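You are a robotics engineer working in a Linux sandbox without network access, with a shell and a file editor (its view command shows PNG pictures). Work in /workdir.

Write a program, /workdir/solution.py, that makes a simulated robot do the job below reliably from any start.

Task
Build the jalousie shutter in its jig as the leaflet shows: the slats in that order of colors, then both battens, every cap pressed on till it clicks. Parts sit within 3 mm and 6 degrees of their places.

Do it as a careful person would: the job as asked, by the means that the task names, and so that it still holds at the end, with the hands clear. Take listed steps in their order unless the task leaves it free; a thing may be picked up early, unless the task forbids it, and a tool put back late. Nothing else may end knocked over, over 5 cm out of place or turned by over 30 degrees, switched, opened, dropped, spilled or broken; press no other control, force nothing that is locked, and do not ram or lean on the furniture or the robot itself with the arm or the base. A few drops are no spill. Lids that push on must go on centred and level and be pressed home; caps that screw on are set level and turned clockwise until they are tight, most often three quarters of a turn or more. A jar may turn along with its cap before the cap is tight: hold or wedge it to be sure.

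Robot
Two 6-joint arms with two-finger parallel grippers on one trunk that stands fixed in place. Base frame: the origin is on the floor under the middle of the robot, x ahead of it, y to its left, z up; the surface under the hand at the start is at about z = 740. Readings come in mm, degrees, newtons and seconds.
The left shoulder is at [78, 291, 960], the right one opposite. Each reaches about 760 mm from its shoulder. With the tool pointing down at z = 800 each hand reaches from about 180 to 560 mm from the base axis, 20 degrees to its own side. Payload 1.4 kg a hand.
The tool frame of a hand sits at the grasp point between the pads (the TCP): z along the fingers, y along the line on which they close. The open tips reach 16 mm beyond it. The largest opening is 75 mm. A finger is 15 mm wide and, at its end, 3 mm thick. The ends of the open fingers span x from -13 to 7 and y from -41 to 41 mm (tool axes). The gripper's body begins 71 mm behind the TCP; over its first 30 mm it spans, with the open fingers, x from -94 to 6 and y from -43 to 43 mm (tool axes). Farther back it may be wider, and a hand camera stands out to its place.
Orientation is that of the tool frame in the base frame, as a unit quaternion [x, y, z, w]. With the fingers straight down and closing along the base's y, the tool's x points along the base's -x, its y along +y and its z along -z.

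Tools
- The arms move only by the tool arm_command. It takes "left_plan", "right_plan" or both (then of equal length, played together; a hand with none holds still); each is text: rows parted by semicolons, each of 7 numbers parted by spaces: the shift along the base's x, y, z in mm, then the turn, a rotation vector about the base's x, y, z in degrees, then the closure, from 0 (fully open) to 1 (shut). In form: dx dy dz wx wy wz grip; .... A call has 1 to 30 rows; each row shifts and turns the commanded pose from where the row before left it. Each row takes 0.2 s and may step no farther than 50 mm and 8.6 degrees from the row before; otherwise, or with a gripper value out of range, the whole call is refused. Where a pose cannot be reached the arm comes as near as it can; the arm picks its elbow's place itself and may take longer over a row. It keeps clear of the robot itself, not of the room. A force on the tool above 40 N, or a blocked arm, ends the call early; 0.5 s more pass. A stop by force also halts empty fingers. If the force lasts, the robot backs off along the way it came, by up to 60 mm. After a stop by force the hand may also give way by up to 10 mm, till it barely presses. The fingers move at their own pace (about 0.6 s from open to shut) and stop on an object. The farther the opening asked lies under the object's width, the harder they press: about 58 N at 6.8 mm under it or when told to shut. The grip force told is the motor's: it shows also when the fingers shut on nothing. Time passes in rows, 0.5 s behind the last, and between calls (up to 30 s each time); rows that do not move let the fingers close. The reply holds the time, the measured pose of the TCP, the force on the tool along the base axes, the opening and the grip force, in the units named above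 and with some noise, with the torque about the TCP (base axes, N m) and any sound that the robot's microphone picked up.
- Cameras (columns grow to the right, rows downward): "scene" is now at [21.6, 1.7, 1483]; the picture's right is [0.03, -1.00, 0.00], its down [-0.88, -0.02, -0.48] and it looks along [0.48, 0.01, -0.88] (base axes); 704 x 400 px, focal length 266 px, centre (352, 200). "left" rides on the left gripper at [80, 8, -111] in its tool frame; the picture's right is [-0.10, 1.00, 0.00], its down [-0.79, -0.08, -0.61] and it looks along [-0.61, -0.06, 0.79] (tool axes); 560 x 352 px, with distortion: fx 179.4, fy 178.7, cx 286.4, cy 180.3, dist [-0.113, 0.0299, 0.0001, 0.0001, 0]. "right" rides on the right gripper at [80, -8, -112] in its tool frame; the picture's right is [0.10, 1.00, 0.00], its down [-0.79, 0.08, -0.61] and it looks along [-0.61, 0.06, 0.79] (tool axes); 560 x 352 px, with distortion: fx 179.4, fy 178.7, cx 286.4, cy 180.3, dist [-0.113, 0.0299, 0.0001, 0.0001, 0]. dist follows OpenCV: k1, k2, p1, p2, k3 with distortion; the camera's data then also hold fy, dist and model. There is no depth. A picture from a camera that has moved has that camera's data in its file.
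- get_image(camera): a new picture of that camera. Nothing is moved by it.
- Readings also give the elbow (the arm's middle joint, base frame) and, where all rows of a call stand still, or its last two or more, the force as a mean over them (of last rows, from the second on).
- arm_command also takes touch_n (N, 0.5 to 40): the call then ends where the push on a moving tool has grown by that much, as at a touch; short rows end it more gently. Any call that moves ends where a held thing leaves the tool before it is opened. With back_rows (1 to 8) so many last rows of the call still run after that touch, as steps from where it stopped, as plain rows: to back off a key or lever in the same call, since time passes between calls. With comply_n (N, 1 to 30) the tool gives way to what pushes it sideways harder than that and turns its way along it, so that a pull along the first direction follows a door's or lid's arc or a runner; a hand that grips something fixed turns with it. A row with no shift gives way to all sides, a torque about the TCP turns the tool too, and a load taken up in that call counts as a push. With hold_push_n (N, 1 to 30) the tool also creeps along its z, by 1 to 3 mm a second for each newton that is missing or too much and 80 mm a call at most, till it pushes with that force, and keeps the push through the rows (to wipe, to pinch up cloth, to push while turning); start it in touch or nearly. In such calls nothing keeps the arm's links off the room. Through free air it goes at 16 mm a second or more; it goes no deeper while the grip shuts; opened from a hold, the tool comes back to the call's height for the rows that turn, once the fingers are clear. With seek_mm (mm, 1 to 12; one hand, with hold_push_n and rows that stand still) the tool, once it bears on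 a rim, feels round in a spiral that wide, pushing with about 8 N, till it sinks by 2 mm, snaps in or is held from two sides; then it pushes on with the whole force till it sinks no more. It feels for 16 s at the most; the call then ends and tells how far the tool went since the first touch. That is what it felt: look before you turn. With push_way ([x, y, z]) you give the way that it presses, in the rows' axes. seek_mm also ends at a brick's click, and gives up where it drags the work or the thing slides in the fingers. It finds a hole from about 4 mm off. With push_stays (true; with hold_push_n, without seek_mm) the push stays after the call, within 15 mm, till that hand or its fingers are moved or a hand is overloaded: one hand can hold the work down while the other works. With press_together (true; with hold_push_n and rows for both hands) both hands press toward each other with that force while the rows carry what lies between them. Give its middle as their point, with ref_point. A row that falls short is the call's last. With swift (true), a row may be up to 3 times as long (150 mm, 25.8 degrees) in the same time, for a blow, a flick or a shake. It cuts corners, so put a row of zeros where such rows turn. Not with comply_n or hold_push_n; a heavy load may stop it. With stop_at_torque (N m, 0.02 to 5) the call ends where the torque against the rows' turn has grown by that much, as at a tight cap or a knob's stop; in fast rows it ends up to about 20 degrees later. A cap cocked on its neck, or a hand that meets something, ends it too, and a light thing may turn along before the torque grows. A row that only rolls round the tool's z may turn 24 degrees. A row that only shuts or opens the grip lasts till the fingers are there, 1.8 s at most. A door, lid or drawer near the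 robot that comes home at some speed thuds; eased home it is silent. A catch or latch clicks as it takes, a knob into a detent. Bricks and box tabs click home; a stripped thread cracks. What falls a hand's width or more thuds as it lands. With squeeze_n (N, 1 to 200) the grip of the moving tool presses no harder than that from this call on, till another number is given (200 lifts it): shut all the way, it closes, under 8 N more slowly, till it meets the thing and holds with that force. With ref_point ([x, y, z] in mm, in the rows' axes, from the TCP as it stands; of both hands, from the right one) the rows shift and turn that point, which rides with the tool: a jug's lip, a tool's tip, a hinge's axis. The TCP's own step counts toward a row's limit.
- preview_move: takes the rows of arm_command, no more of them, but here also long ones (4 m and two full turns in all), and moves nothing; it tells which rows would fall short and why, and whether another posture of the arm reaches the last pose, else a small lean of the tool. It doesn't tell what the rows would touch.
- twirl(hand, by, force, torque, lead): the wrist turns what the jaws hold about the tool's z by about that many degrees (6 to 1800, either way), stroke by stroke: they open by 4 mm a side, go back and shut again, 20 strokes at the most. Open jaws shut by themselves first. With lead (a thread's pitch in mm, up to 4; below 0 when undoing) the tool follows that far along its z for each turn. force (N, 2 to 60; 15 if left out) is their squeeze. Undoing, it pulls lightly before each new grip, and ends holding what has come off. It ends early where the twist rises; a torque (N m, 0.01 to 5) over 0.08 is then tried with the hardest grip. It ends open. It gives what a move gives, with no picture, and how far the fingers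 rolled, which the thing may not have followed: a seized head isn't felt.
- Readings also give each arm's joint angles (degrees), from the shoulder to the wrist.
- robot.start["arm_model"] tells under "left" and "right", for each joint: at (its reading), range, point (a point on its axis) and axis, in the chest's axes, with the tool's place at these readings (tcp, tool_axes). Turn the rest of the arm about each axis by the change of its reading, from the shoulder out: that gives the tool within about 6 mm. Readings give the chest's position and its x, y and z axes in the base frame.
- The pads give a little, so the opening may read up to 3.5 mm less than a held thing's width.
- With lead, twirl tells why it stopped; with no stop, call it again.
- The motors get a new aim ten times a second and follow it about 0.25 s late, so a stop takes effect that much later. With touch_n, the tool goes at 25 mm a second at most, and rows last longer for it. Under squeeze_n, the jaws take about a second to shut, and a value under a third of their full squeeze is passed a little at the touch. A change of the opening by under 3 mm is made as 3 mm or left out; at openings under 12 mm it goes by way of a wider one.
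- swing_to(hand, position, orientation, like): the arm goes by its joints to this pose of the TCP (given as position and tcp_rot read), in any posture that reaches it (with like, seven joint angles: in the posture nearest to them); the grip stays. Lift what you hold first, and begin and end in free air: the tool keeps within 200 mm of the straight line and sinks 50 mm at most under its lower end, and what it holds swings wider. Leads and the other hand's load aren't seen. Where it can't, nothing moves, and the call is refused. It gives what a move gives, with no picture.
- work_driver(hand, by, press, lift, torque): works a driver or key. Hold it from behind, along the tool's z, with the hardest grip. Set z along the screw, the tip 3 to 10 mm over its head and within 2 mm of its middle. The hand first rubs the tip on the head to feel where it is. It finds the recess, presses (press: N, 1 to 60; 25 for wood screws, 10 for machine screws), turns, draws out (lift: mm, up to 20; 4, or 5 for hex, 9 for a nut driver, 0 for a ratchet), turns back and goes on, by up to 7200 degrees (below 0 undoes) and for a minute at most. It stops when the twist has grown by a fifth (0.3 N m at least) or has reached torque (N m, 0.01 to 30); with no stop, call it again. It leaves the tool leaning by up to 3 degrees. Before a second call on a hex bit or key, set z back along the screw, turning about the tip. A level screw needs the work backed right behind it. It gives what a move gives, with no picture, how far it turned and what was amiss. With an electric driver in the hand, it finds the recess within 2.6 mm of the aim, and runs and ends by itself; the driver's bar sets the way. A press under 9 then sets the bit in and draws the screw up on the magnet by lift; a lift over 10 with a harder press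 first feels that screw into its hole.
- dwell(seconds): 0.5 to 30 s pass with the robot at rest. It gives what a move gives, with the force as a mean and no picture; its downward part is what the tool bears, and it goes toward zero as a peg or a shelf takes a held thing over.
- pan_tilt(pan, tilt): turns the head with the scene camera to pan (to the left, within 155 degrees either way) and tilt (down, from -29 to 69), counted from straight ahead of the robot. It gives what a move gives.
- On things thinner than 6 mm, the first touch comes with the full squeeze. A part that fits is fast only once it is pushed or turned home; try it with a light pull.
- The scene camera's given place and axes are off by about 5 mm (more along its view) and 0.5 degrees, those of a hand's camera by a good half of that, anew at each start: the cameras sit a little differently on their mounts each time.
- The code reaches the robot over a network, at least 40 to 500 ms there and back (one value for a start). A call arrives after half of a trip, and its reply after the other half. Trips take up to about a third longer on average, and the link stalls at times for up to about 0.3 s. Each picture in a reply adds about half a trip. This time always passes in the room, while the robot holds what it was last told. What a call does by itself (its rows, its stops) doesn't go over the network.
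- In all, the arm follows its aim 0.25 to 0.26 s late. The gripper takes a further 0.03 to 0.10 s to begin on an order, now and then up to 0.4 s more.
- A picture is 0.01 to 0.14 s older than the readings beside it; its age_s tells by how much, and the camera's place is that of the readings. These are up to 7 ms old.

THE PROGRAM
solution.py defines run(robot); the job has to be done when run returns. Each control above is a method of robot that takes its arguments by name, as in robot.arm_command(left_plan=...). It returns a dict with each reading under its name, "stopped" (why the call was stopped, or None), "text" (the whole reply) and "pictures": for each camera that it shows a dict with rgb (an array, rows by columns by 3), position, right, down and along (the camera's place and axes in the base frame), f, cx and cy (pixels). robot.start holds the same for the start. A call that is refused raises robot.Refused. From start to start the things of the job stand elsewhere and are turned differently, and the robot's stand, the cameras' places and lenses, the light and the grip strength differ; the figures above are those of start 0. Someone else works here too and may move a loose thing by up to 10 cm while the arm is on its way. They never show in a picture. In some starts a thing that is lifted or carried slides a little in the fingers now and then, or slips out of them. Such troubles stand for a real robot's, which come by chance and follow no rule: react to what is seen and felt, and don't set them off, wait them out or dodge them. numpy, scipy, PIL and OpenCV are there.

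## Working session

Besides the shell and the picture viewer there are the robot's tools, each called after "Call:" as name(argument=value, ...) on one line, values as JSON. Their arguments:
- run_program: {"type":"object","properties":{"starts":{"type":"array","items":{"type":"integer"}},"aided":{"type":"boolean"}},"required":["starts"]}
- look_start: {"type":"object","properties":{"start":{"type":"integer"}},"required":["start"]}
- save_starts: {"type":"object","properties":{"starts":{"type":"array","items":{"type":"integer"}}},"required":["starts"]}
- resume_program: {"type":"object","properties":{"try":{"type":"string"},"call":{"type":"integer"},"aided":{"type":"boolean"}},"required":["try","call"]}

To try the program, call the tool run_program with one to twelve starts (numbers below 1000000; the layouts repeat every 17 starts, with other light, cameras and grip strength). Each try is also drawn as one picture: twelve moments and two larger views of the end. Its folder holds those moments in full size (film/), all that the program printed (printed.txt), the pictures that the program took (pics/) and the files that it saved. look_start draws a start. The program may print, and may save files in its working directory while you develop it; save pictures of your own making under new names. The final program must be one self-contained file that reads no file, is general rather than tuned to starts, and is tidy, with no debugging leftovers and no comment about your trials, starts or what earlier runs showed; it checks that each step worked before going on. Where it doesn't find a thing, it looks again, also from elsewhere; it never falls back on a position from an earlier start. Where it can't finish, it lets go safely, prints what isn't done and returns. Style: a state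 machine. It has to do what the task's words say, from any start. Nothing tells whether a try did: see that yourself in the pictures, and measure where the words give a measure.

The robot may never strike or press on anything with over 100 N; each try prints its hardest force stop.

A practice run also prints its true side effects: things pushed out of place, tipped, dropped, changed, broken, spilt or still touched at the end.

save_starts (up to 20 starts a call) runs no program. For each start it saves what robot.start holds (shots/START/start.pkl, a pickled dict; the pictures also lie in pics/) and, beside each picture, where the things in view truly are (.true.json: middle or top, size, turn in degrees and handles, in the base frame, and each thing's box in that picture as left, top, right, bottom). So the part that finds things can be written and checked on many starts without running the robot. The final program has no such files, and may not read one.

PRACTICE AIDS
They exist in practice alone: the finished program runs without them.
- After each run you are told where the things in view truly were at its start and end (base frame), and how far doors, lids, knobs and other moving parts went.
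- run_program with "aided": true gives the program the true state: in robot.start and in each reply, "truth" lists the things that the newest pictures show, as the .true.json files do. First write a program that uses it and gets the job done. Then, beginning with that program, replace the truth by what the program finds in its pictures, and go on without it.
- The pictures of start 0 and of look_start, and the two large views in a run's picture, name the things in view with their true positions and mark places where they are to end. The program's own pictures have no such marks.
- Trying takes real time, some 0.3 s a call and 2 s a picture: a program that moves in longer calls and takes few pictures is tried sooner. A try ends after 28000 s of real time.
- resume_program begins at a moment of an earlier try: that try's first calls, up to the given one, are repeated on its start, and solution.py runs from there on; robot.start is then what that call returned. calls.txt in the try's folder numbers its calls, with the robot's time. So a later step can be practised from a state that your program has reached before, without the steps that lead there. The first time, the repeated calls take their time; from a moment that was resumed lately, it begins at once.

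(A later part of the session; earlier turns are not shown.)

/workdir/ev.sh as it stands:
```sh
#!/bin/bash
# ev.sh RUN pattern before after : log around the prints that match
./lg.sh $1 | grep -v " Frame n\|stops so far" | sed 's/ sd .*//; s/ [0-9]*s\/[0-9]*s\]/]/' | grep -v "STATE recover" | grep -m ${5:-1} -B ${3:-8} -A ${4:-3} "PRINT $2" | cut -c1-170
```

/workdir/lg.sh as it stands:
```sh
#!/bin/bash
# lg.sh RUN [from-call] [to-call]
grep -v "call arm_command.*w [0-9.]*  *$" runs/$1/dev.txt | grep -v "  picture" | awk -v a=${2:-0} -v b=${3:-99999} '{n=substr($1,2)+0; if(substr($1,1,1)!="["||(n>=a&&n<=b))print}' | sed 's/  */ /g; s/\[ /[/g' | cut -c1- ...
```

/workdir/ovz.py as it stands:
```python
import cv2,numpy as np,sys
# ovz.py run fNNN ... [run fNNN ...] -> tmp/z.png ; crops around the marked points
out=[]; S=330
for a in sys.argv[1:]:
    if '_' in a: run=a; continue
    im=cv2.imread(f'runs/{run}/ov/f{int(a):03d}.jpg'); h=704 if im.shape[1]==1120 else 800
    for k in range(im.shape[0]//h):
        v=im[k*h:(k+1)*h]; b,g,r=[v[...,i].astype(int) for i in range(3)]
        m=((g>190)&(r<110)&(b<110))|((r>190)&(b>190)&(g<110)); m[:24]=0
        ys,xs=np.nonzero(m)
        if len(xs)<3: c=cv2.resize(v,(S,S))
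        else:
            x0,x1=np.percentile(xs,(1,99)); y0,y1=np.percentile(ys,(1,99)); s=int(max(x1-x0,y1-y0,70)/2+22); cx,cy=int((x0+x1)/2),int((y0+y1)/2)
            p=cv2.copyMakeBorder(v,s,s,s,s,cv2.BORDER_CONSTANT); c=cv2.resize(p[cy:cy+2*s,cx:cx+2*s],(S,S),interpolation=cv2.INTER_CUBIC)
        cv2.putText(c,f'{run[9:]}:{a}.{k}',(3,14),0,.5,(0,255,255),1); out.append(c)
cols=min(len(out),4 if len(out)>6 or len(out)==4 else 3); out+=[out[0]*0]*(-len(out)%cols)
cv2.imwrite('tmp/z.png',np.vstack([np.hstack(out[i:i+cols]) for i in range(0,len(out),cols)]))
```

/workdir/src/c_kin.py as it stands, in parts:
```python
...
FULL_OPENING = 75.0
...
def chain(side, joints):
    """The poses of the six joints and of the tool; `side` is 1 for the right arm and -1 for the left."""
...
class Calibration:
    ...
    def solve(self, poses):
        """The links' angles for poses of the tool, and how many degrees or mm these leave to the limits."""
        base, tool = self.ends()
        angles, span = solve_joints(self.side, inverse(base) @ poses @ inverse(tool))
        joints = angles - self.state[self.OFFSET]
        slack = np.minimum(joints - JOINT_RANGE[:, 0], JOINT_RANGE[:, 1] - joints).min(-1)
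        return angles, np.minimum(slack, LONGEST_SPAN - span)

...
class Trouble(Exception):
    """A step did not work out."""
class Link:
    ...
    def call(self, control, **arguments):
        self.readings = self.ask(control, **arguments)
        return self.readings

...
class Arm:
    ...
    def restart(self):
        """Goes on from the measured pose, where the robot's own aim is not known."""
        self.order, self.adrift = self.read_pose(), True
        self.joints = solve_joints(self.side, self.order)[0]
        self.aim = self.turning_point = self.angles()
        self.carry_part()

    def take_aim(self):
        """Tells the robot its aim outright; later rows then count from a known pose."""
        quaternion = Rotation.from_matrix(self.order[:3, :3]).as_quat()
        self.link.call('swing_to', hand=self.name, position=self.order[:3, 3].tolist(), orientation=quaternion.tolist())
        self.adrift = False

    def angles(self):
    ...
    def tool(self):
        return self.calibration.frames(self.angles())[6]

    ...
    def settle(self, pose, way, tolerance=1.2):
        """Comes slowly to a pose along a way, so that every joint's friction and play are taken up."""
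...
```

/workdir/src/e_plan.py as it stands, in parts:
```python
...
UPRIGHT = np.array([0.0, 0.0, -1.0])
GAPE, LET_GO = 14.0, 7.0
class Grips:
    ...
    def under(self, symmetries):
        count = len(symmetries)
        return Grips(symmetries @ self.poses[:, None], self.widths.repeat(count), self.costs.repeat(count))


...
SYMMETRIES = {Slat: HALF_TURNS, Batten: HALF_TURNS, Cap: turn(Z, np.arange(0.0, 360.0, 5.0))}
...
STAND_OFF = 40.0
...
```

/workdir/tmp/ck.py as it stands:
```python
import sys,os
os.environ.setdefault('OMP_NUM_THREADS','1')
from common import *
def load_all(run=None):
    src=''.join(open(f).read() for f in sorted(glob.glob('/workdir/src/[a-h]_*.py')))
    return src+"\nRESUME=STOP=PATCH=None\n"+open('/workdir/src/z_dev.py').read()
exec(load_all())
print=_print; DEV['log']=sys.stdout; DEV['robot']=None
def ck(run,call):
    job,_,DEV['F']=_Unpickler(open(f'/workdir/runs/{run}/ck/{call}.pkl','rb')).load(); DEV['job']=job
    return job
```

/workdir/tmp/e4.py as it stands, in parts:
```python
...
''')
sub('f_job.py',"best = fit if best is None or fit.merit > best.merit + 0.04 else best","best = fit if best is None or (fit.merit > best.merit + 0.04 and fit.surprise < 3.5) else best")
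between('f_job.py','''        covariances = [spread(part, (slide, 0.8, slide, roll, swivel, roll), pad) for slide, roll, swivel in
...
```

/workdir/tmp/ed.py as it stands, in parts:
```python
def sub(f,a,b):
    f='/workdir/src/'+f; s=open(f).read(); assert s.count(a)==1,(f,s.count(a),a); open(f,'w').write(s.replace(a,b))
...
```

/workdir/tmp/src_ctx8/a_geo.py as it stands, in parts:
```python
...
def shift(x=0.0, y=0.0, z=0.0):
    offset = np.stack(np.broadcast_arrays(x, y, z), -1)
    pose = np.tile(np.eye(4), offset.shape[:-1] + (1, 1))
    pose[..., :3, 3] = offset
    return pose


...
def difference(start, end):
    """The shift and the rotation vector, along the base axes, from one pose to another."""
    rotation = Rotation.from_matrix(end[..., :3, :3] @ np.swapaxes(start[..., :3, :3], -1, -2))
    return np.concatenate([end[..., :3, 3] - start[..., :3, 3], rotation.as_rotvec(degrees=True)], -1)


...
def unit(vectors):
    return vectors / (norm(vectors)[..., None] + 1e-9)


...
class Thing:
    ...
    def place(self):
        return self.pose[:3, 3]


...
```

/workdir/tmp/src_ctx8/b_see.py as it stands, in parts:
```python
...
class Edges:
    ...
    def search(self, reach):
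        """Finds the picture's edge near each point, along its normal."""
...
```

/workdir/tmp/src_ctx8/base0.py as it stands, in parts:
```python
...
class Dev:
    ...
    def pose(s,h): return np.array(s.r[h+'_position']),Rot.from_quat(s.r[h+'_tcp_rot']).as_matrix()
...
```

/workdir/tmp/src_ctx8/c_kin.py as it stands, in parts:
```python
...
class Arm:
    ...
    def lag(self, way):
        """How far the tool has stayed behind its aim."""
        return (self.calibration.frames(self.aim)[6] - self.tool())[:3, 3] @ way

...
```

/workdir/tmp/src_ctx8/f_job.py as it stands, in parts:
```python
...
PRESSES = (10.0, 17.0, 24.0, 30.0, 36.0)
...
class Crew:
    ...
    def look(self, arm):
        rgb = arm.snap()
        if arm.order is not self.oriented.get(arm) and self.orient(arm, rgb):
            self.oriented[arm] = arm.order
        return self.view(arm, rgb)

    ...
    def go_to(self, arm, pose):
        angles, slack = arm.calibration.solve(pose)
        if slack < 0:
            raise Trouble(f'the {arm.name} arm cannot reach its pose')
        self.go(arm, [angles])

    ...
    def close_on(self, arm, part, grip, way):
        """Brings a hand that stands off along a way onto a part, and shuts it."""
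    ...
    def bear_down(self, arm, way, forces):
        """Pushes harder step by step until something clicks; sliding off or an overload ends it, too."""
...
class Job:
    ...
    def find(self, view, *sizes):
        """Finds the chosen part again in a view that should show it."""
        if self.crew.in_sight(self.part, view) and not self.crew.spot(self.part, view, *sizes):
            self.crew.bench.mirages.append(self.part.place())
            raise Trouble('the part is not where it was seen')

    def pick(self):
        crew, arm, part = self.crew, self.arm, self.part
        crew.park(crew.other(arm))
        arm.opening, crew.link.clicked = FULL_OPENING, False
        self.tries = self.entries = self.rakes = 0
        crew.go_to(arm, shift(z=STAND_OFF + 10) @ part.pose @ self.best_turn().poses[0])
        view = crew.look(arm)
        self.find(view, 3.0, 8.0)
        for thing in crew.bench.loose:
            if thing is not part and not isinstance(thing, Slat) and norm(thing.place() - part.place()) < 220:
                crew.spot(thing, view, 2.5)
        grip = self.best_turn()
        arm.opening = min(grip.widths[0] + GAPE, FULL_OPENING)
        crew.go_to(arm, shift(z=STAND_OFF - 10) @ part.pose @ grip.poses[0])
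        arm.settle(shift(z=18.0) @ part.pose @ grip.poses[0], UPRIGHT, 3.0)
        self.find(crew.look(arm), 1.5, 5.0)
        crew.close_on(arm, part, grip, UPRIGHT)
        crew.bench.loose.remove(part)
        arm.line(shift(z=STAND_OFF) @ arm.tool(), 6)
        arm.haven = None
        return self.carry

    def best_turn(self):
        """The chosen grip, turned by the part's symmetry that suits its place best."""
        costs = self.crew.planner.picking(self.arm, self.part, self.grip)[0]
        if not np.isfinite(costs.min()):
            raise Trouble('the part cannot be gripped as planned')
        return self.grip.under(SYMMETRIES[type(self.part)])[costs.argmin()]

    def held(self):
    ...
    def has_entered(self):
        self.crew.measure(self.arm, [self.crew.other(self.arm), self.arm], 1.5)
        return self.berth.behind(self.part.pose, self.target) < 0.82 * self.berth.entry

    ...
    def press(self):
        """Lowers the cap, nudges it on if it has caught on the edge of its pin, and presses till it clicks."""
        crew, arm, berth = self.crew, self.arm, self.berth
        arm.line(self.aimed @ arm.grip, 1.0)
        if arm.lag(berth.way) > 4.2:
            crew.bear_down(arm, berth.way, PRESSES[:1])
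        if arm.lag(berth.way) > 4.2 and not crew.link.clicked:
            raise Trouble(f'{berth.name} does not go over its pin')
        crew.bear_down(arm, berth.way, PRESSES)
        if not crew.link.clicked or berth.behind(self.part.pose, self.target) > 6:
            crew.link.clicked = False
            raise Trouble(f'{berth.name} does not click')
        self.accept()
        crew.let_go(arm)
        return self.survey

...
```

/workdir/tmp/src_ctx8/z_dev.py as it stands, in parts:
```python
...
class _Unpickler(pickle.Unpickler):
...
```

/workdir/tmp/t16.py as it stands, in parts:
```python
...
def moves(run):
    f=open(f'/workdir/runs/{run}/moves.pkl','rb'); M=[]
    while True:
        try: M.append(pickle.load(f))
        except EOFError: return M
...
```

```bash
cd /workdir/tmp; grep -n "stopped" ../runs/023_start10/dev.txt | cut -c1-140; ls ../runs/023_start10/; cat > t57.py <<'EOF'
exec(open('ck.py').read())
for c in (784,925):
    job=ck('023_start10',c); a=job.crew.arms[0]; print(c,a.joints.round(),a.tool()[:3,3].round(),a.calibration.solve(a.tool())[1], a.bias, job.crew.link.readings['text'][-700:])
EOF
OMP_NUM_THREADS=1 python3 t57.py; grep -h "stopped in\|stopped (" ../runs/019*/dev.txt ../runs/02[012]*/dev.txt | grep -v PRINT| cut -c1-200
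```

```text
243:[644 1693s/1894s]       call arm_command left 22  F [8.8, -3.0, -1.0] w 0.0 stopped in row 15 (left hand): the held thing left the tool;
244:[644 1693s/1894s] PRINT present: stopped in row 15 (left hand): the held thing left the tool; the commanded pose is now the measured one
468:[747 1964s/2134s]       call arm_command left 26  F [1.5, -0.2, 0.9] w 0.0 stopped in row 19 (left hand): the held thing left the tool; 
469:[747 1964s/2134s] PRINT present: stopped in row 19 (left hand): the held thing left the tool; the commanded pose is now the measured one
560:[784 2068s/2240s]       call arm_command left 9  F [10.4, -0.5, -2.5] w 14.4 stopped in row 6 (left hand): the force on the tool passed 
561:[784 2068s/2240s] PRINT pick: stopped in row 6 (left hand): the force on the tool passed its limit at 40 N (the readings are from after 
565:[785 2069s/2242s]       call swing_to left 1  F [8.7, 0.0, -1.5] w 14.4 stopped (left hand): the force on the tool passed its limit at 4
836:[925 2457s/2720s]       call arm_command left 28  F [7.1, -0.2, 3.7] w 74.9 stopped in row 28 (left hand): the force on the tool passed 
837:[925 2457s/2720s] PRINT search: stopped in row 28 (left hand): the force on the tool passed its limit at 40 N (the readings are from aft
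841:[926 2458s/2720s]       call swing_to left 1  F [10.2, 1.0, 2.6] w 74.9 stopped (left hand): the force on the tool passed its limit at 4
calls.txt
ck
dev.txt
film
film.png
moves.pkl
ov
pics
printed.txt
solution.py
784 [ -0.  76.  28.  43. 100.  38.] [697. 307. 791.] 2.695814912899209 [ 0.57 -0.37 -1.77  1.23  0.75 -0.02] 6.1, 302.1, 1025.0]
right_position: [277.0, -510.2, 1000.8]
right_tcp_rot: [0.411, 0.902, -0.041, 0.127]
right_force: [-0.9, -0.2, 1.0]
right_ft_torque: [-0.04, 0.03, 0.0]
right_grip_width: 74.9
right_grip_force: 0.2
right_joint angles: [-45.1, 2.1, 0.0, 97.1, 65.5, 89.3, 4.0]
right_elbow: [80.9, -321.0, 1224.0]
left joints allow a turn about the tool's z of: [10.0, -80.0]
chest position: [-0.1, -0.0, 959.9]
chest axes: [[1.0, 0.0, 0.0], [0.0, 1.0, 0.0], [0.0, 0.0, 1.0]]
head pan, tilt: [0.0, 51.9]
stops so far: 2, the hardest at 47 N
stopped in row 6 (left hand): the force on the tool passed its limit at 40 N (the readings are from after the stop); the commanded pose is now the measured one
925 [ -4.  52.  26.  62.  94. -63.] [ 656.  387. 1027.] 1.6891576149632783 [ 0.96 -0.09 -1.27  1.76  1.64 -0.11]  -517.6, 1003.0]
right_tcp_rot: [0.415, 0.898, -0.056, 0.134]
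right_force: [1.3, -0.3, 0.7]
right_mean force: [0.5, -1.02, 0.36]
right_ft_torque: [0.01, 0.02, 0.01]
right_grip_width: 74.9
right_grip_force: 0.0
right_joint angles: [-44.9, 2.4, 0.0, 96.3, 64.6, 90.7, 4.6]
right_elbow: [82.1, -322.0, 1224.0]
left joints allow a turn about the tool's z of: [50.0, 0.0]
chest position: [-0.2, -0.0, 959.9]
chest axes: [[1.0, 0.0, 0.0001], [0.0, 1.0, 0.0], [-0.0001, 0.0, 1.0]]
head pan, tilt: [25.1, 59.9]
stops so far: 4, the hardest at 47 N
stopped in row 28 (left hand): the force on the tool passed its limit at 40 N (the readings are from after the stop); the commanded pose is now the measured one
[331 856s/1314s]       call arm_command right 9  F [1.6, 1.1, 0.1] w 0.0 stopped in row 5 (right hand): the held thing left the tool; the commanded pose is now the measured one ['stopped in row 5 (rig
[55 144s/141s]       call arm_command left 9  F [0.2, 0.8, -0.9] w 0.0 stopped in row 9 (left hand): the held thing left the tool; the commanded pose is now the measured one ['stopped in row 9 (left h
[327 926s/1336s]       call arm_command right 9  F [3.0, 0.2, -1.6] w 0.0 stopped in row 7 (right hand): the held thing left the tool; the commanded pose is now the measured one ['stopped in row 7 (ri
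[450 1137s/1970s]       call arm_command left 27  F [-8.6, 1.3, 17.1] w 14.4 stopped in row 16 (left hand): the force on the tool passed its limit at 47 N (the readings are from after the stop); the c
[57 171s/180s]       call arm_command left 9  F [2.0, 0.8, 0.1] w 0.0 stopped in row 5 (left hand): the held thing left the tool; the commanded pose is now the measured one ['stopped in row 5 (left ha
[70 201s/222s]       call arm_command left 9  F [1.2, 0.3, 0.3] w 0.0 stopped in row 8 (left hand): the held thing left the tool; the commanded pose is now the measured one ['stopped in row 8 (left ha
```

```bash
cd /workdir; cat > tmp/e1.py <<'EOF'
exec(open('/workdir/tmp/ed.py').read())
sub('c_kin.py',"""        quaternion = Rotation.from_matrix(self.order[:3, :3]).as_quat()
        self.link.call('swing_to', hand=self.name, position=self.order[:3, 3].tolist(), orientation=quaternion.tolist())
        self.adrift = False
""","""        place, quaternion = self.order[:3, 3].tolist(), Rotation.from_matrix(self.order[:3, :3]).as_quat().tolist()
        self.adrift = False
        if self.link.call('swing_to', hand=self.name, position=place, orientation=quaternion)['stopped']:
            self.restart()
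""")
sub('f_job.py',"""shift(z=STAND_OFF + 10) @ part.pose @ self.best_turn().poses[0])""","""shift(z=STAND_OFF + 10) @ self.best_turn())""")
sub('f_job.py',"""        grip = self.best_turn()
        arm.opening = min(grip.widths[0] + GAPE, FULL_OPENING)
        crew.go_to(arm, shift(z=STAND_OFF - 10) @ part.pose @ grip.poses[0])
        arm.settle(shift(z=18.0) @ part.pose @ grip.poses[0], UPRIGHT, 3.0)
        self.find(crew.look(arm), 1.5, 5.0)
        crew.close_on(arm, part, grip, UPRIGHT)
""","""        tool = self.best_turn()
        arm.opening = min(self.grip.widths[0] + GAPE, FULL_OPENING)
        crew.go_to(arm, shift(z=STAND_OFF - 10) @ tool)
        arm.settle(shift(z=18.0) @ tool, UPRIGHT, 3.0)
        self.find(crew.look(arm), 1.5, 5.0)
        crew.close_on(arm, part, self.grip, UPRIGHT)
""")
sub('f_job.py','''"""The chosen grip, turned by the part's symmetry that suits its place best."""''','''"""Takes the part as turned by the symmetry that suits the chosen grip best, and gives the tool's pose."""''')
sub('f_job.py',"""        return self.grip.under(SYMMETRIES[type(self.part)])[costs.argmin()]
""","""        self.part.pose = self.part.pose @ SYMMETRIES[type(self.part)][costs.argmin()]
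        return self.part.pose @ self.grip.poses[0]
""")
EOF
python3 tmp/e1.py; python3 build.py resume=021_start10/ck/533.pkl "patch=job.state=job.choose; job.setbacks=0"
```

```text
2436 lines
```

Call:
resume_program(try="021_start10", call=533, aided=true)

```text
start 10: the program ran to its end; ended at 2195 s after 299 calls; force stops 0; side effects: none; picture: runs/026_start10/film.png
truly, at the start (base frame, mm): blue slat middle [463.0, 342.0, 771.0], turned -113.0 degrees; yellow slat middle [525.0, 489.0, 771.0], turned -113.0 degrees; red slat middle [478.0, 378.0, 771.0], turned -113.0 degrees; yellow slat middle [447.0, 305.0, 771.0], turned -113.0 degrees; blue slat middle [509.0, 452.0, 771.0], turned -113.0 degrees; red slat middle [494.0, 415.0, 771.0], turned -113.0 degrees; green batten middle [488.0, -152.0, 744.0], turned 3.0 degrees; green batten middle [667.0, -218.0, 744.0], turned -179.0 degrees; brass dome cap middle [425.0, -424.0, 747.0], turned -160.0 degrees; brass dome cap middle [540.0, -348.0, 747.0], turned -6.0 degrees; brass dome cap middle [612.0, -314.0, 747.0], turned 119.0 degrees; brass dome cap middle [340.0, -300.0, 747.0], turned -44.0 degrees; shutter frame middle [545.0, 80.0, 773.0], turned -90.0 degrees; slat holder middle [486.0, 397.0, 751.0], turned -113.0 degrees
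truly, at the end (base frame, mm): blue slat middle [546.0, 171.0, 765.0], turned -90.0 degrees; yellow slat middle [545.0, 63.0, 765.0], turned -90.0 degrees; red slat middle [545.0, 99.0, 765.0], turned -90.0 degrees; yellow slat middle [545.0, 135.0, 765.0], turned -90.0 degrees; blue slat middle [545.0, 27.0, 765.0], turned -90.0 degrees; red slat middle [545.0, -9.0, 765.0], turned -90.0 degrees; green batten middle [628.0, 80.0, 792.0], turned -90.0 degrees; green batten middle [463.0, 80.0, 792.0], turned -91.0 degrees; brass dome cap middle [462.0, -29.0, 803.0], turned -151.0 degrees; brass dome cap middle [628.0, 190.0, 803.0], turned -142.0 degrees; brass dome cap middle [627.0, -30.0, 803.0], turned 160.0 degrees; brass dome cap middle [463.0, 191.0, 803.0], turned -97.0 degrees; slat holder middle [486.0, 397.0, 751.0], turned -113.0 degrees; yellow fork post middle [600.0, -725.0, 835.0], turned -90.0 degrees
present: the part is not seen in the hand
present: the part is not seen in the hand
press: cap 4 does not click
the shutter is built
real 888 s, robot 2195 s, calls 832
```

```bash
cd /workdir; grep "PRINT\|STATE" runs/026_start10/dev.txt | cut -c1-120 | awk '{printf "%s %s %s %s %s %s %s %s %s| ", $1,$4,$5,$6,$7,$8,$9,$10,$11}' | fold -w 220; echo; ./ev.sh 026_start10 "present" 14 2 ; ./ev.sh 026_start10 "press" 16 12
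```

```text
[533 choose cap 2 left    | [533 examine cap 2 left    | [537 pick the table left    | [547 carry the table left    | [547 set_down the table left    | [553 survey the table left    | [555 choose cap 2 left    | [555 exa
mine cap 2 right    | [559 pick cap 2 right    | [567 carry cap 2 right    | [567 relay cap 2 right    | [567 set_down the table right    | [572 survey the table right    | [575 choose cap 2 right    | [575 examine cap 2
 left    | [579 pick cap 2 left    | [587 carry cap 2 left    | [587 present cap 2 left    | [592 align cap 2 left    | [599 press cap 2 left    | [606 survey cap 2 left    | [610 choose cap 3 left    | [610 examine cap 
3 right    | [614 pick cap 3 right    | [622 carry cap 3 right    | [622 present cap 3 right    | [626 align cap 3 right    | [635 press cap 3 right    | [642 survey cap 3 right    | [645 search cap 4 right    | [647 cho
ose cap 4 right    | [647 examine cap 4 left    | [651 pick the table right    | [660 carry the table right    | [660 set_down the table right    | [666 survey the table right    | [669 choose cap 4 right    | [669 exami
ne cap 4 left    | [673 pick the table left    | [682 carry the table left    | [682 set_down the table left    | [687 survey the table left    | [689 choose cap 4 left    | [689 examine cap 4 left    | [694 pick cap 4 l
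eft    | [703 carry cap 4 left    | [703 present cap 4 left    | [707 present: the part is not seen in the| [707 recover cap 4 left    | [707 carry cap 4 left    | [707 present cap 4 left    | [713 present: the part is n
ot seen in the| [713 recover cap 4 left    | [714 carry cap 4 left    | [714 present cap 4 left    | [720 present: the part is not seen in the| [720 recover cap 4 left    | [720 carry cap 4 left    | [720 relay cap 4 lef
t    | [720 set_down the table left    | [726 survey the table left    | [728 choose cap 4 left    | [728 examine cap 4 left    | [732 pick cap 4 left    | [740 carry cap 4 left    | [740 present cap 4 left    | [745 ali
gn cap 4 left    | [768 press cap 4 left    | [777 press: cap 4 does not click  | [777 recover cap 4 left    | [778 carry cap 4 left    | [778 present cap 4 left    | [784 present: the part is not seen in the| [784 recov
er cap 4 left    | [784 carry cap 4 left    | [784 present cap 4 left    | [790 present: the part is not seen in the| [790 recover cap 4 left    | [790 carry cap 4 left    | [790 relay cap 4 left    | [790 set_down the t
able left    | [797 survey the table left    | [799 choose cap 4 left    | [799 examine cap 4 left    | [803 pick cap 4 left    | [811 carry cap 4 left    | [811 present cap 4 left    | [816 align cap 4 left    | [823 pr
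ess cap 4 left    | [829 survey cap 4 left    | [832 finish cap 4 left    | [832 the shutter is built    | 
[697] f414 Cap n=26 share=1.00 merit=1.00 [(26, 26)] moved [-0.45 -0.41 0.04 -0.01 -0.01 -0.02]
[697] locate True [-264.8 0.4 7.5] truth err [-0.8 -1.6 0.5]
[699] settled left [1.24 0.12 -0.14 -0.02 -0.11 0.13] q [47. 20. 128. 21. 75. -67.]
[700] f415 Cap n=26 share=1.00 merit=1.00 [(26, 26)] moved [0.91 0.73 -0.44 0. 0. 0. ]
[700] locate True [-263.9 1.1 7.1] truth err [0.1 -0.9 0.1]
[701] settled left [0.06 0.18 0.17 0.08 -0.06 0.05] q [47. 24. 129. 17. 75. -67.]
[703] line end left [-2.24 2.7 -0.72 0.56 0.54 0.03]
[703] STATE carry cap 4 left
[703] STATE present cap 4 left
[707] f418 Pin n=8 share=0.53 merit=0.40 [(8, 15)] moved [0. -0. 0. 0.08 -0.17 -0. ]
[707] f419 Pin n=11 share=0.65 merit=0.52 [(11, 17)] moved [0. 0. 0. 0.22 -0.25 0. ]
[707] f420 Cap n=19 share=0.54 merit=0.39 [(7, 23), (12, 12)] moved [0.76 0.26 0.42 0.06 -0.12 -0.01]
[707] f421 Cap n=19 share=0.54 merit=0.38 [(7, 23), (12, 12)] moved [0.72 0.27 0.44 -0.1 -1.13 -0.01]
[707] locate False [-86.9 110.2 95. ] truth err [-1.9 0.2 1. ] in berth axes [-4.38 0.24 31.97 0.1 0.83 -0.02]
[707] PRINT present: the part is not seen in the hand
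[707] STATE carry cap 4 left
[707] STATE present cap 4 left
[750] locate True [-84.2 109.4 73.5] truth err [-1.2 -0.6 0.5] in berth axes [-1.7 -0.55 10.52 -0.39 0.45 0.3 ]
[755] settled left [-0.47 -0.78 -0.93 0.11 0.07 0.18] q [17. 27. 105. 24. 95. 17.]
[757] f454 Pin n=7 share=0.88 merit=0.83 [(7, 8)] moved [0. -0. 0. -0.01 -0.06 -0. ]
[757] f455 Pin n=3 share=0.60 merit=0.41 [(3, 5)] moved [0. -0. 0. -0.08 -0.01 -0. ]
[757] f456 Cap n=28 share=0.76 merit=0.54 [(18, 21), (8, 16)] moved [-0.2 0.14 -0.01 0.01 -0.01 0.01]
[757] f457 Cap n=28 share=0.76 merit=0.54 [(18, 21), (8, 16)] moved [-0.21 0.13 -0.01 0.03 -0.74 0.02]
[757] locate True [-84. 108.7 73.4] truth err [-1. -0.3 0.4] in berth axes [-1.5 -1.25 10.43 -0.04 0.2 0.23]
[761] settled left [-0.16 -0.44 -0.24 -0.2 0.09 -0.29] q [16. 27. 105. 24. 95. 16.]
[763] f459 Pin n=9 share=0.90 merit=0.86 [(9, 10)] moved [-0. 0. -0. 0.01 0.1 0. ]
[763] f460 Pin n=4 share=0.67 merit=0.56 [(3, 6)] moved [0. -0. 0. -0.21 -0.01 -0. ]
[763] f461 Cap n=28 share=0.74 merit=0.53 [(17, 22), (8, 16)] moved [0.16 0.09 -0.12 0.03 -0.01 0.01]
[763] f462 Cap n=28 share=0.74 merit=0.52 [(18, 22), (8, 16)] moved [0.16 0.1 -0.16 0.06 -0.32 0.03]
[763] locate True [-83. 108.8 73.9] truth err [-1. 0.8 -0.1] in berth axes [-0.47 -1.21 10.93 -0.3 0.15 -0.24]
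[768] settled left [-0.27 -0.89 -0.06 -0.19 0.29 0.03] q [16. 27. 105. 24. 95. 17.]
[768] STATE press cap 4 left
[769] line end left [-1.97 -0.1 6.42 0.16 0.03 0.07]
[777] PRINT press: cap 4 does not click
[778] line end left [-3.13 -0.59 1.23 0. 0.27 0.14]
[778] STATE carry cap 4 left
[778] STATE present cap 4 left
[784] f465 Pin n=16 share=0.94 merit=0.90 [(16, 17)] moved [-0. 0. 0. 0.36 0.2 0. ]
[784] f466 Pin n=11 share=0.65 merit=0.63 [(10, 17)] moved [0. -0. 0. -0.02 -0.24 -0. ]
[784] f467 Cap n=11 share=0.46 merit=0.31 [(2, 15), (9, 9)] moved [4.21 0.14 3.15 0.07 -0.08 -0.01]
[784] f468 Cap n=11 share=0.46 merit=0.31 [(2, 15), (9, 9)] moved [4.23 0.12 3.15 0.19 -1.3 -0.03]
[784] locate False [-86. 109.9 96.5] truth err [-1. -0.1 -3.5] in berth axes [-3.49 -0.07 33.51 -0. 0.63 0.39]
[784] PRINT present: the part is not seen in the hand
[784] STATE carry cap 4 left
[784] STATE present cap 4 left
[790] f471 Pin n=13 share=0.87 merit=0.84 [(13, 15)] moved [0. -0. 0. 0.11 -0.22 -0. ]
```

```bash
cd /workdir; python3 ovz.py 026_start10 420 456 467; ./lg.sh 026_start10 768 779 | cut -c1-140; grep "call arm" runs/026_start10/dev.txt | awk '{n=substr($1,2)+0; if(n>=769&&n<=778)print}' | cut -c1-100
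```

```text
[768 2019s/676s] call arm_command left 7 F [0.4, -0.1, 3.1] w 14.7 ['stops so far: 1, the hardest at 47 N']
[768 2019s/676s] settled left [-0.27 -0.89 -0.06 -0.19 0.29 0.03] q [16. 27. 105. 24. 95. 17.]
[768 2019s/676s] STATE press cap 4 left
[769 2023s/683s] call arm_command left 13 F [-2.3, 0.8, 17.5] w 14.7 ['stops so far: 1, the hardest at 47 N']
[769 2023s/683s] line end left [-1.97 -0.1 6.42 0.16 0.03 0.07]
[770 2024s/686s] call arm_command left 3 F [-2.8, 0.6, 16.6] w 14.4 ['stops so far: 1, the hardest at 47 N']
[771 2025s/689s] call arm_command left 3 F [1.3, -1.5, 9.0] w 14.4 ['stops so far: 1, the hardest at 47 N']
[772 2026s/692s] call arm_command left 3 F [0.6, -0.7, 15.8] w 14.4 ['stops so far: 1, the hardest at 47 N']
[773 2028s/695s] call arm_command left 3 F [-3.7, 0.6, 18.8] w 14.4 ['stops so far: 1, the hardest at 47 N']
[774 2029s/699s] call arm_command left 3 F [-2.8, -0.1, 23.4] w 14.4 ['stops so far: 1, the hardest at 47 N']
[775 2030s/702s] call arm_command left 3 F [-2.6, -0.5, 26.2] w 14.4 ['stops so far: 1, the hardest at 47 N']
[776 2031s/705s] call arm_command left 3 F [-2.3, 0.3, 26.4] w 14.4 ['stops so far: 1, the hardest at 47 N']
[777 2032s/708s] call arm_command left 3 F [-2.5, -0.2, 2.4] w 14.4 ['stops so far: 1, the hardest at 47 N']
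[777 2032s/708s] PRINT press: cap 4 does not click
[777 2032s/708s] STATE recover cap 4 left
[778 2035s/712s] call arm_command left 9 F [-1.5, 1.0, -3.5] w 14.4 ['stops so far: 1, the hardest at 47 N']
[778 2035s/712s] line end left [-3.13 -0.59 1.23 0. 0.27 0.14]
[778 2035s/712s] STATE carry cap 4 left
[778 2035s/712s] STATE present cap 4 left
[779 2042s/719s] call arm_command right 30 F [3.1, -2.2, 0.3] w 74.9 ['stops so far: 1, the hardest at 47 N']
[769 2023s/683s]       call arm_command left 13  F [-2.3, 0.8, 17.5] w 14.7  ['stops so far: 1, the 
[770 2024s/686s]       call arm_command left 3  F [-2.8, 0.6, 16.6] w 14.4  ['stops so far: 1, the h
[771 2025s/689s]       call arm_command left 3  F [1.3, -1.5, 9.0] w 14.4  ['stops so far: 1, the ha
[772 2026s/692s]       call arm_command left 3  F [0.6, -0.7, 15.8] w 14.4  ['stops so far: 1, the h
[773 2028s/695s]       call arm_command left 3  F [-3.7, 0.6, 18.8] w 14.4  ['stops so far: 1, the h
[774 2029s/699s]       call arm_command left 3  F [-2.8, -0.1, 23.4] w 14.4  ['stops so far: 1, the 
[775 2030s/702s]       call arm_command left 3  F [-2.6, -0.5, 26.2] w 14.4  ['stops so far: 1, the 
[776 2031s/705s]       call arm_command left 3  F [-2.3, 0.3, 26.4] w 14.4  ['stops so far: 1, the h
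[777 2032s/708s]       call arm_command left 3  F [-2.5, -0.2, 2.4] w 14.4  ['stops so far: 1, the h
[778 2035s/712s]       call arm_command left 9  F [-1.5, 1.0, -3.5] w 14.4  ['stops so far: 1, the h
```

View /workdir/tmp/z.png

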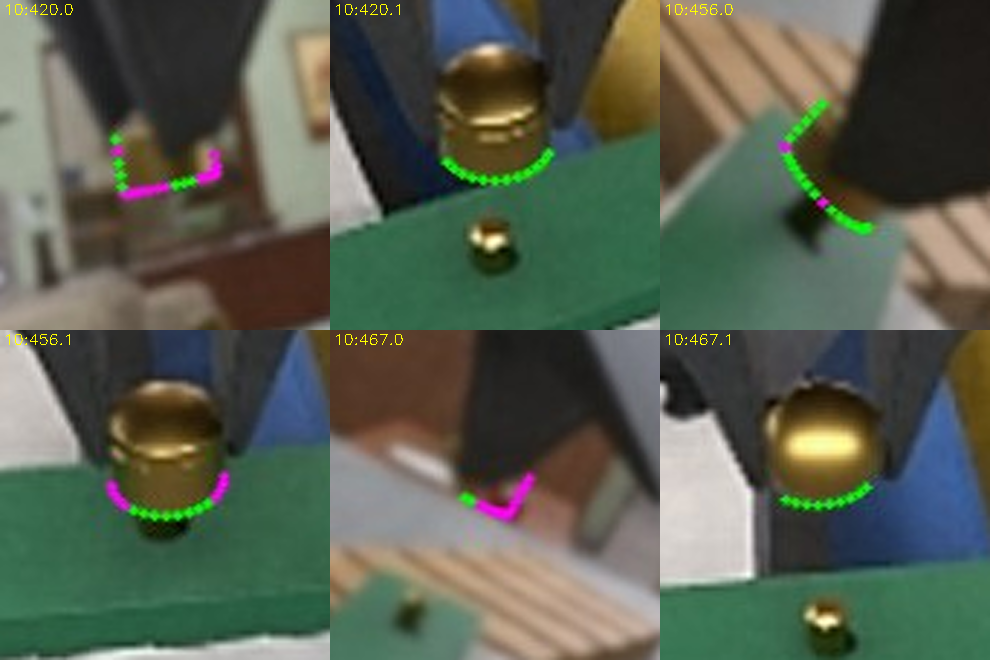

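```bash
cd /workdir/tmp; cat > t58.py <<'EOF'
exec(open('ck.py').read())
run,a,b=sys.argv[1],int(sys.argv[2]),int(sys.argv[3])
with open(f'/workdir/runs/{run}/moves.pkl','rb') as f:
    while True:
        try: m=pickle.load(f)
        except EOFError: break
        if a<=m['call']<=b: print(m['call'],m['name'][0],'d-order',(m['orders'][-1]-m['orders'][-6 if len(m['orders'])>5 else 0]).round(2),'order',m['orders'][-1].round(2),'o-j',(m['orders'][-1]-m['joints']).round(2))
EOF
OMP_NUM_THREADS=1 python3 t58.py 026_start10 746 769; cat t40.py | head -30
```

```text
746 l d-order [-0.74  0.61  0.61 -1.21  0.34  1.76] order [ 16.3   27.51 105.46  23.42  95.85  17.24] o-j [-0.01  0.17  0.04 -0.56  0.5   0.74]
747 l d-order [-0.73  1.32  0.75 -2.76  1.76  1.79] order [ 16.36  27.41 105.56  23.29  95.66  17.36] o-j [ 0.09  0.2   0.05 -0.4   0.69  0.83]
748 l d-order [-0.72  1.31  0.76 -2.75  1.78  1.81] order [ 16.41  27.4  105.58  23.35  95.69  17.43] o-j [ 0.1  -0.07  0.45 -1.03  0.8   0.48]
751 l d-order [-0.72  1.27  0.82 -2.82  1.8   1.77] order [ 16.48  27.29 105.67  23.14  95.89  17.31] o-j [-0.16 -0.03  0.37 -1.03  0.33  0.64]
752 l d-order [-0.76  1.25  0.85 -2.89  1.73  1.78] order [ 16.34  27.2  105.79  22.94  95.61  17.33] o-j [ 0.02  0.21  0.15 -0.6   0.62  0.55]
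753 l d-order [-0.74  1.28  0.83 -2.85  1.75  1.76] order [ 16.39  27.29 105.72  23.1   95.66  17.3 ] o-j [ 0.02  0.14  0.21 -0.52  0.25  0.67]
754 l d-order [-0.74  1.28  0.82 -2.81  1.72  1.77] order [ 16.41  27.31 105.71  23.23  95.52  17.35] o-j [ 0.1   0.29 -0.12 -0.41  0.68  0.75]
755 l d-order [-0.72  1.31  0.78 -2.78  1.76  1.79] order [ 16.46  27.39 105.56  23.36  95.63  17.41] o-j [-0.14  0.06  0.06 -0.53  0.33  0.38]
758 l d-order [-0.75  1.29  0.78 -2.77  1.72  1.75] order [ 16.43  27.4  105.44  23.34  95.63  17.22] o-j [-0.05  0.04  0.26 -0.66  0.57  0.28]
759 l d-order [-0.75  1.27  0.82 -2.79  1.75  1.69] order [ 16.42  27.34 105.58  23.28  95.7   17.05] o-j [-0.06  0.28 -0.35 -0.16  0.61  0.7 ]
760 l d-order [-0.75  1.3   0.74 -2.74  1.77  1.73] order [ 16.4   27.43 105.34  23.51  95.71  17.22] o-j [-0.2   0.12  0.39 -1.02  0.2   0.22]
761 l d-order [-0.77  1.29  0.8  -2.82  1.72  1.7 ] order [ 16.33  27.4  105.54  23.25  95.52  17.1 ] o-j [-0.08  0.12  0.14 -0.64  0.71  0.62]
764 l d-order [-0.76  1.29  0.8  -2.81  1.76  1.73] order [ 16.35  27.38 105.53  23.24  95.7   17.19] o-j [ 0.19  0.09  0.3  -0.87  0.76  0.89]
765 l d-order [-0.72  1.28  0.83 -2.85  1.81  1.81] order [ 16.54  27.34 105.64  23.12  95.83  17.48] o-j [ 0.08  0.13  0.1  -0.44  0.68  0.46]
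766 l d-order [-0.72  1.28  0.81 -2.81  1.81  1.77] order [ 16.53  27.35 105.58  23.3   95.8   17.36] o-j [-0.08 -0.07  0.52 -0.88  0.27  0.47]
767 l d-order [-0.74  1.26  0.86 -2.84  1.75  1.75] order [ 16.46  27.26 105.74  23.21  95.59  17.3 ] o-j [ 0.    0.23 -0.08 -0.41  0.31  0.54]
768 l d-order [-0.74  1.28  0.8  -2.8   1.73  1.74] order [ 16.45  27.35 105.56  23.37  95.49  17.29] o-j [-0.01 -0.05  0.44 -0.96  0.66  0.42]
769 l d-order [ 0.    0.33  0.27 -0.6  -0.    0.  ] order [ 16.45  28.45 106.73  20.99  95.59  17.25] o-j [-0.16  1.03  0.44 -2.    0.32  0.32]
# collect first-tier part fits of the runs, refit with variants
import sys; args=sys.argv[1:]; sys.argv=sys.argv[:1]
__name__='x'; exec(open('t21.py').read())
import functools
picture_of=functools.lru_cache(4)(picture_of)
def cases(run,kinds,states):
    st=None; last=None; F=None
    for l in open(f'/workdir/runs/{run}/dev.txt'):
        m=re.search(r'STATE (\w+)',l)
        if m: st=m[1]
        m=re.search(r'^\[(\d+) .* f(\d+) (Slat|Batten|Cap) n=(\d+) share=([\d.]+)',l)
        if m and m[3] in kinds and st in states and m[1]!=last:
            last=m[1]; yield int(m[2]),st,float(m[5])
def truth_err(mover,things,truth):
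    F=[np.r_[t['centre'][:2],TABLE] for t in truth if t['name']=='shutter frame']
    key={Slat:'slat',Batten:'batten',Cap:'cap'}[type(mover)]
    c=[np.array(t['centre'])-F[0] for t in truth if t['name'].endswith(key)] if F else []
    if not c: return np.full(3,np.nan)
    rel=carry(inverse(things[0].pose),mover.place()[None])[0]
    return min((rel-x for x in c),key=norm)
```

```bash
cd /workdir/tmp; cat > t59.py <<'EOF'
exec(open('ck.py').read())
for d in sorted(glob.glob('/workdir/runs/019*')+glob.glob('/workdir/runs/02[16]*')):
    M=[]
    with open(d+'/moves.pkl','rb') as f:
        while True:
            try: M.append(pickle.load(f))
            except EOFError: break
    out=d[14:]
    for name in ('left','right'):
        side=1 if name=='right' else -1
        D=[];N=[]
        for a,b in zip(M,M[1:]):
            if a['name']==b['name']==name and a['state']==b['state']=='align' and b['call']==a['call']+1:
                e=[difference(chain(side,m['orders'][-1])[6],chain(side,m['joints'])[6]) for m in (a,b)]
                D.append((e[1]-e[0]))
        r=[np.delete(m['read'],2)-m['joints'] for m in M if m['name']==name]
        if D: out+=f'  {name} n={len(D)} rms {np.sqrt(np.mean(np.square(D),0)/2).round(2)}'
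    print(out,'read-joints sd',np.std(r,0).round(2))
EOF
OMP_NUM_THREADS=1 python3 t59.py
```

```text
019_start1  left n=21 rms [0.48 0.39 0.59 0.11 0.14 0.12]  right n=12 rms [0.38 0.55 0.81 0.09 0.12 0.17] read-joints sd [0.03 0.06 0.11 0.12 0.07 0.07]
019_start2  left n=22 rms [0.76 0.45 0.79 0.13 0.17 0.08]  right n=35 rms [0.88 1.12 1.81 0.32 0.23 0.23] read-joints sd [0.04 0.05 0.1  0.11 0.06 0.07]
019_start3  left n=40 rms [0.54 0.56 1.38 0.08 0.14 0.11]  right n=19 rms [0.46 0.37 0.88 0.1  0.12 0.12] read-joints sd [0.03 0.06 0.12 0.12 0.06 0.06]
019_start4  left n=40 rms [0.41 0.47 0.6  0.1  0.14 0.1 ]  right n=10 rms [0.15 0.34 0.61 0.11 0.12 0.12] read-joints sd [0.03 0.07 0.13 0.11 0.07 0.06]
019_start5  left n=10 rms [0.44 0.21 0.45 0.19 0.08 0.11]  right n=37 rms [0.48 0.5  0.77 0.15 0.16 0.09] read-joints sd [0.03 0.06 0.11 0.11 0.06 0.06]
019_start6  left n=21 rms [0.54 0.49 0.75 0.14 0.1  0.11]  right n=17 rms [0.6  0.37 0.54 0.12 0.1  0.1 ] read-joints sd [0.04 0.06 0.11 0.11 0.07 0.06]
019_start7  left n=11 rms [0.41 0.43 0.75 0.12 0.25 0.08]  right n=36 rms [0.78 0.55 0.73 0.1  0.14 0.09] read-joints sd [0.04 0.06 0.1  0.11 0.06 0.06]
019_start9  left n=11 rms [0.54 0.45 1.02 0.11 0.14 0.15]  right n=41 rms [0.64 0.51 0.67 0.12 0.11 0.11] read-joints sd [0.03 0.06 0.1  0.12 0.06 0.07]
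021_start0  left n=24 rms [0.84 0.68 0.77 0.18 0.2  0.13]  right n=59 rms [0.57 0.55 0.84 0.12 0.16 0.1 ] read-joints sd [0.03 0.06 0.13 0.12 0.06 0.06]
021_start10  left n=100 rms [0.73 0.72 0.81 0.16 0.17 0.11]  right n=13 rms [0.64 0.68 0.91 0.14 0.11 0.14] read-joints sd [0.04 0.06 0.12 0.12 0.07 0.06]
021_start11  left n=45 rms [0.74 0.45 1.03 0.13 0.19 0.08]  right n=24 rms [0.64 0.58 0.52 0.12 0.11 0.1 ] read-joints sd [0.04 0.06 0.1  0.11 0.07 0.06]
021_start13  left n=32 rms [0.64 0.48 0.95 0.1  0.13 0.11]  right n=7 rms [0.74 0.62 0.61 0.15 0.2  0.08] read-joints sd [0.04 0.06 0.11 0.12 0.06 0.07]
021_start14  left n=12 rms [0.36 0.27 0.72 0.14 0.1  0.1 ]  right n=18 rms [0.56 0.34 0.78 0.12 0.18 0.07] read-joints sd [0.04 0.06 0.11 0.11 0.06 0.06]
021_start15  left n=24 rms [0.41 0.4  0.62 0.07 0.22 0.14]  right n=26 rms [0.77 0.43 0.84 0.13 0.11 0.12] read-joints sd [0.03 0.06 0.11 0.12 0.06 0.07]
021_start16  left n=31 rms [0.51 0.69 0.87 0.13 0.13 0.12]  right n=33 rms [0.67 0.59 0.85 0.09 0.12 0.1 ] read-joints sd [0.04 0.05 0.1  0.1  0.07 0.06]
021_start8  left n=18 rms [0.39 0.48 0.85 0.16 0.16 0.09]  right n=32 rms [1.03 0.97 1.56 0.18 0.29 0.15] read-joints sd [0.04 0.06 0.1  0.11 0.07 0.06]
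026_start10  left n=17 rms [0.63 0.47 0.53 0.17 0.17 0.17]  right n=3 rms [0.68 0.38 0.65 0.13 0.13 0.14] read-joints sd [0.04 0.05 0.08 0.09 0.06 0.06]
```

```bash
cd /workdir/tmp; cat > t60.py <<'EOF'
exec(open('ck.py').read())
import collections
R=collections.defaultdict(list)
for d in sorted(glob.glob('/workdir/runs/019*')+glob.glob('/workdir/runs/02[16]*')):
    st=None; last=None
    for l in open(d+'/dev.txt'):
        m=re.search(r'STATE (\w+)',l)
        if m: st=m[1]
        m=re.search(r'^\[(\d+) .* f(\d+) (Slat|Batten|Cap) n=(\d+) share=([\d.]+) merit=\S+ (\[.*?\])',l)
        if m and st in('present','align','insert','hand_over') and m[1]!=last:
            last=m[1]; each=eval(m[6])
            try: mover,start,pairs,*_=_Unpickler(open(f'{d}/ov/f{int(m[2]):03d}.pkl','rb')).load()
            except Exception as e: continue
            if len(each)!=len(pairs): continue
            v=pairs[0][0]; e=unit(v.pose[:3,3]-mover.place())
            R[m[3],int(np.degrees(np.arcsin(e[2]))//10*10)].append(each[0][0]/each[0][1])
for k in sorted(R): print(k,len(R[k]),np.percentile(R[k],(10,50)).round(2))
EOF
OMP_NUM_THREADS=1 python3 t60.py
```

```text
('Batten', -20) 3 [0.62 0.73]
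('Batten', -10) 35 [0.5 0.8]
('Batten', 0) 86 [0.54 0.76]
('Batten', 10) 62 [0.62 0.79]
('Batten', 20) 20 [0.84 0.89]
('Batten', 30) 4 [0.9 0.9]
('Batten', 40) 5 [0.65 0.85]
('Batten', 50) 3 [0.66 0.67]
('Cap', -20) 5 [0.43 0.65]
('Cap', -10) 43 [0.22 0.58]
('Cap', 0) 142 [0.19 0.71]
('Cap', 10) 83 [0.23 0.68]
('Cap', 20) 5 [0.27 0.65]
('Slat', -20) 8 [0.79 0.82]
('Slat', -10) 40 [0.5  0.72]
('Slat', 0) 195 [0.49 0.77]
('Slat', 10) 103 [0.63 0.92]
('Slat', 20) 42 [0.85 0.97]
('Slat', 30) 19 [0.73 0.92]
('Slat', 40) 12 [0.73 0.8 ]
('Slat', 50) 8 [0.81 0.91]
```

```bash
cd /workdir; cat > tmp/e1.py <<'EOF'
exec(open('/workdir/tmp/ed.py').read())
sub('f_job.py',"""            crew.bear_down(arm, berth.way, PRESSES[:1])
        if arm.lag(berth.way) > 4.2 and not crew.link.clicked:
            raise Trouble(f'{berth.name} does not go over its pin')
""","""            crew.bear_down(arm, berth.way, PRESSES[:1])
            if not crew.link.clicked and (arm.lag(berth.way) > 4.2 or not self.has_entered()):
                raise Trouble(f'{berth.name} does not go over its pin')
""")
EOF
python3 tmp/e1.py; python3 build.py
```

```text
2436 lines
```

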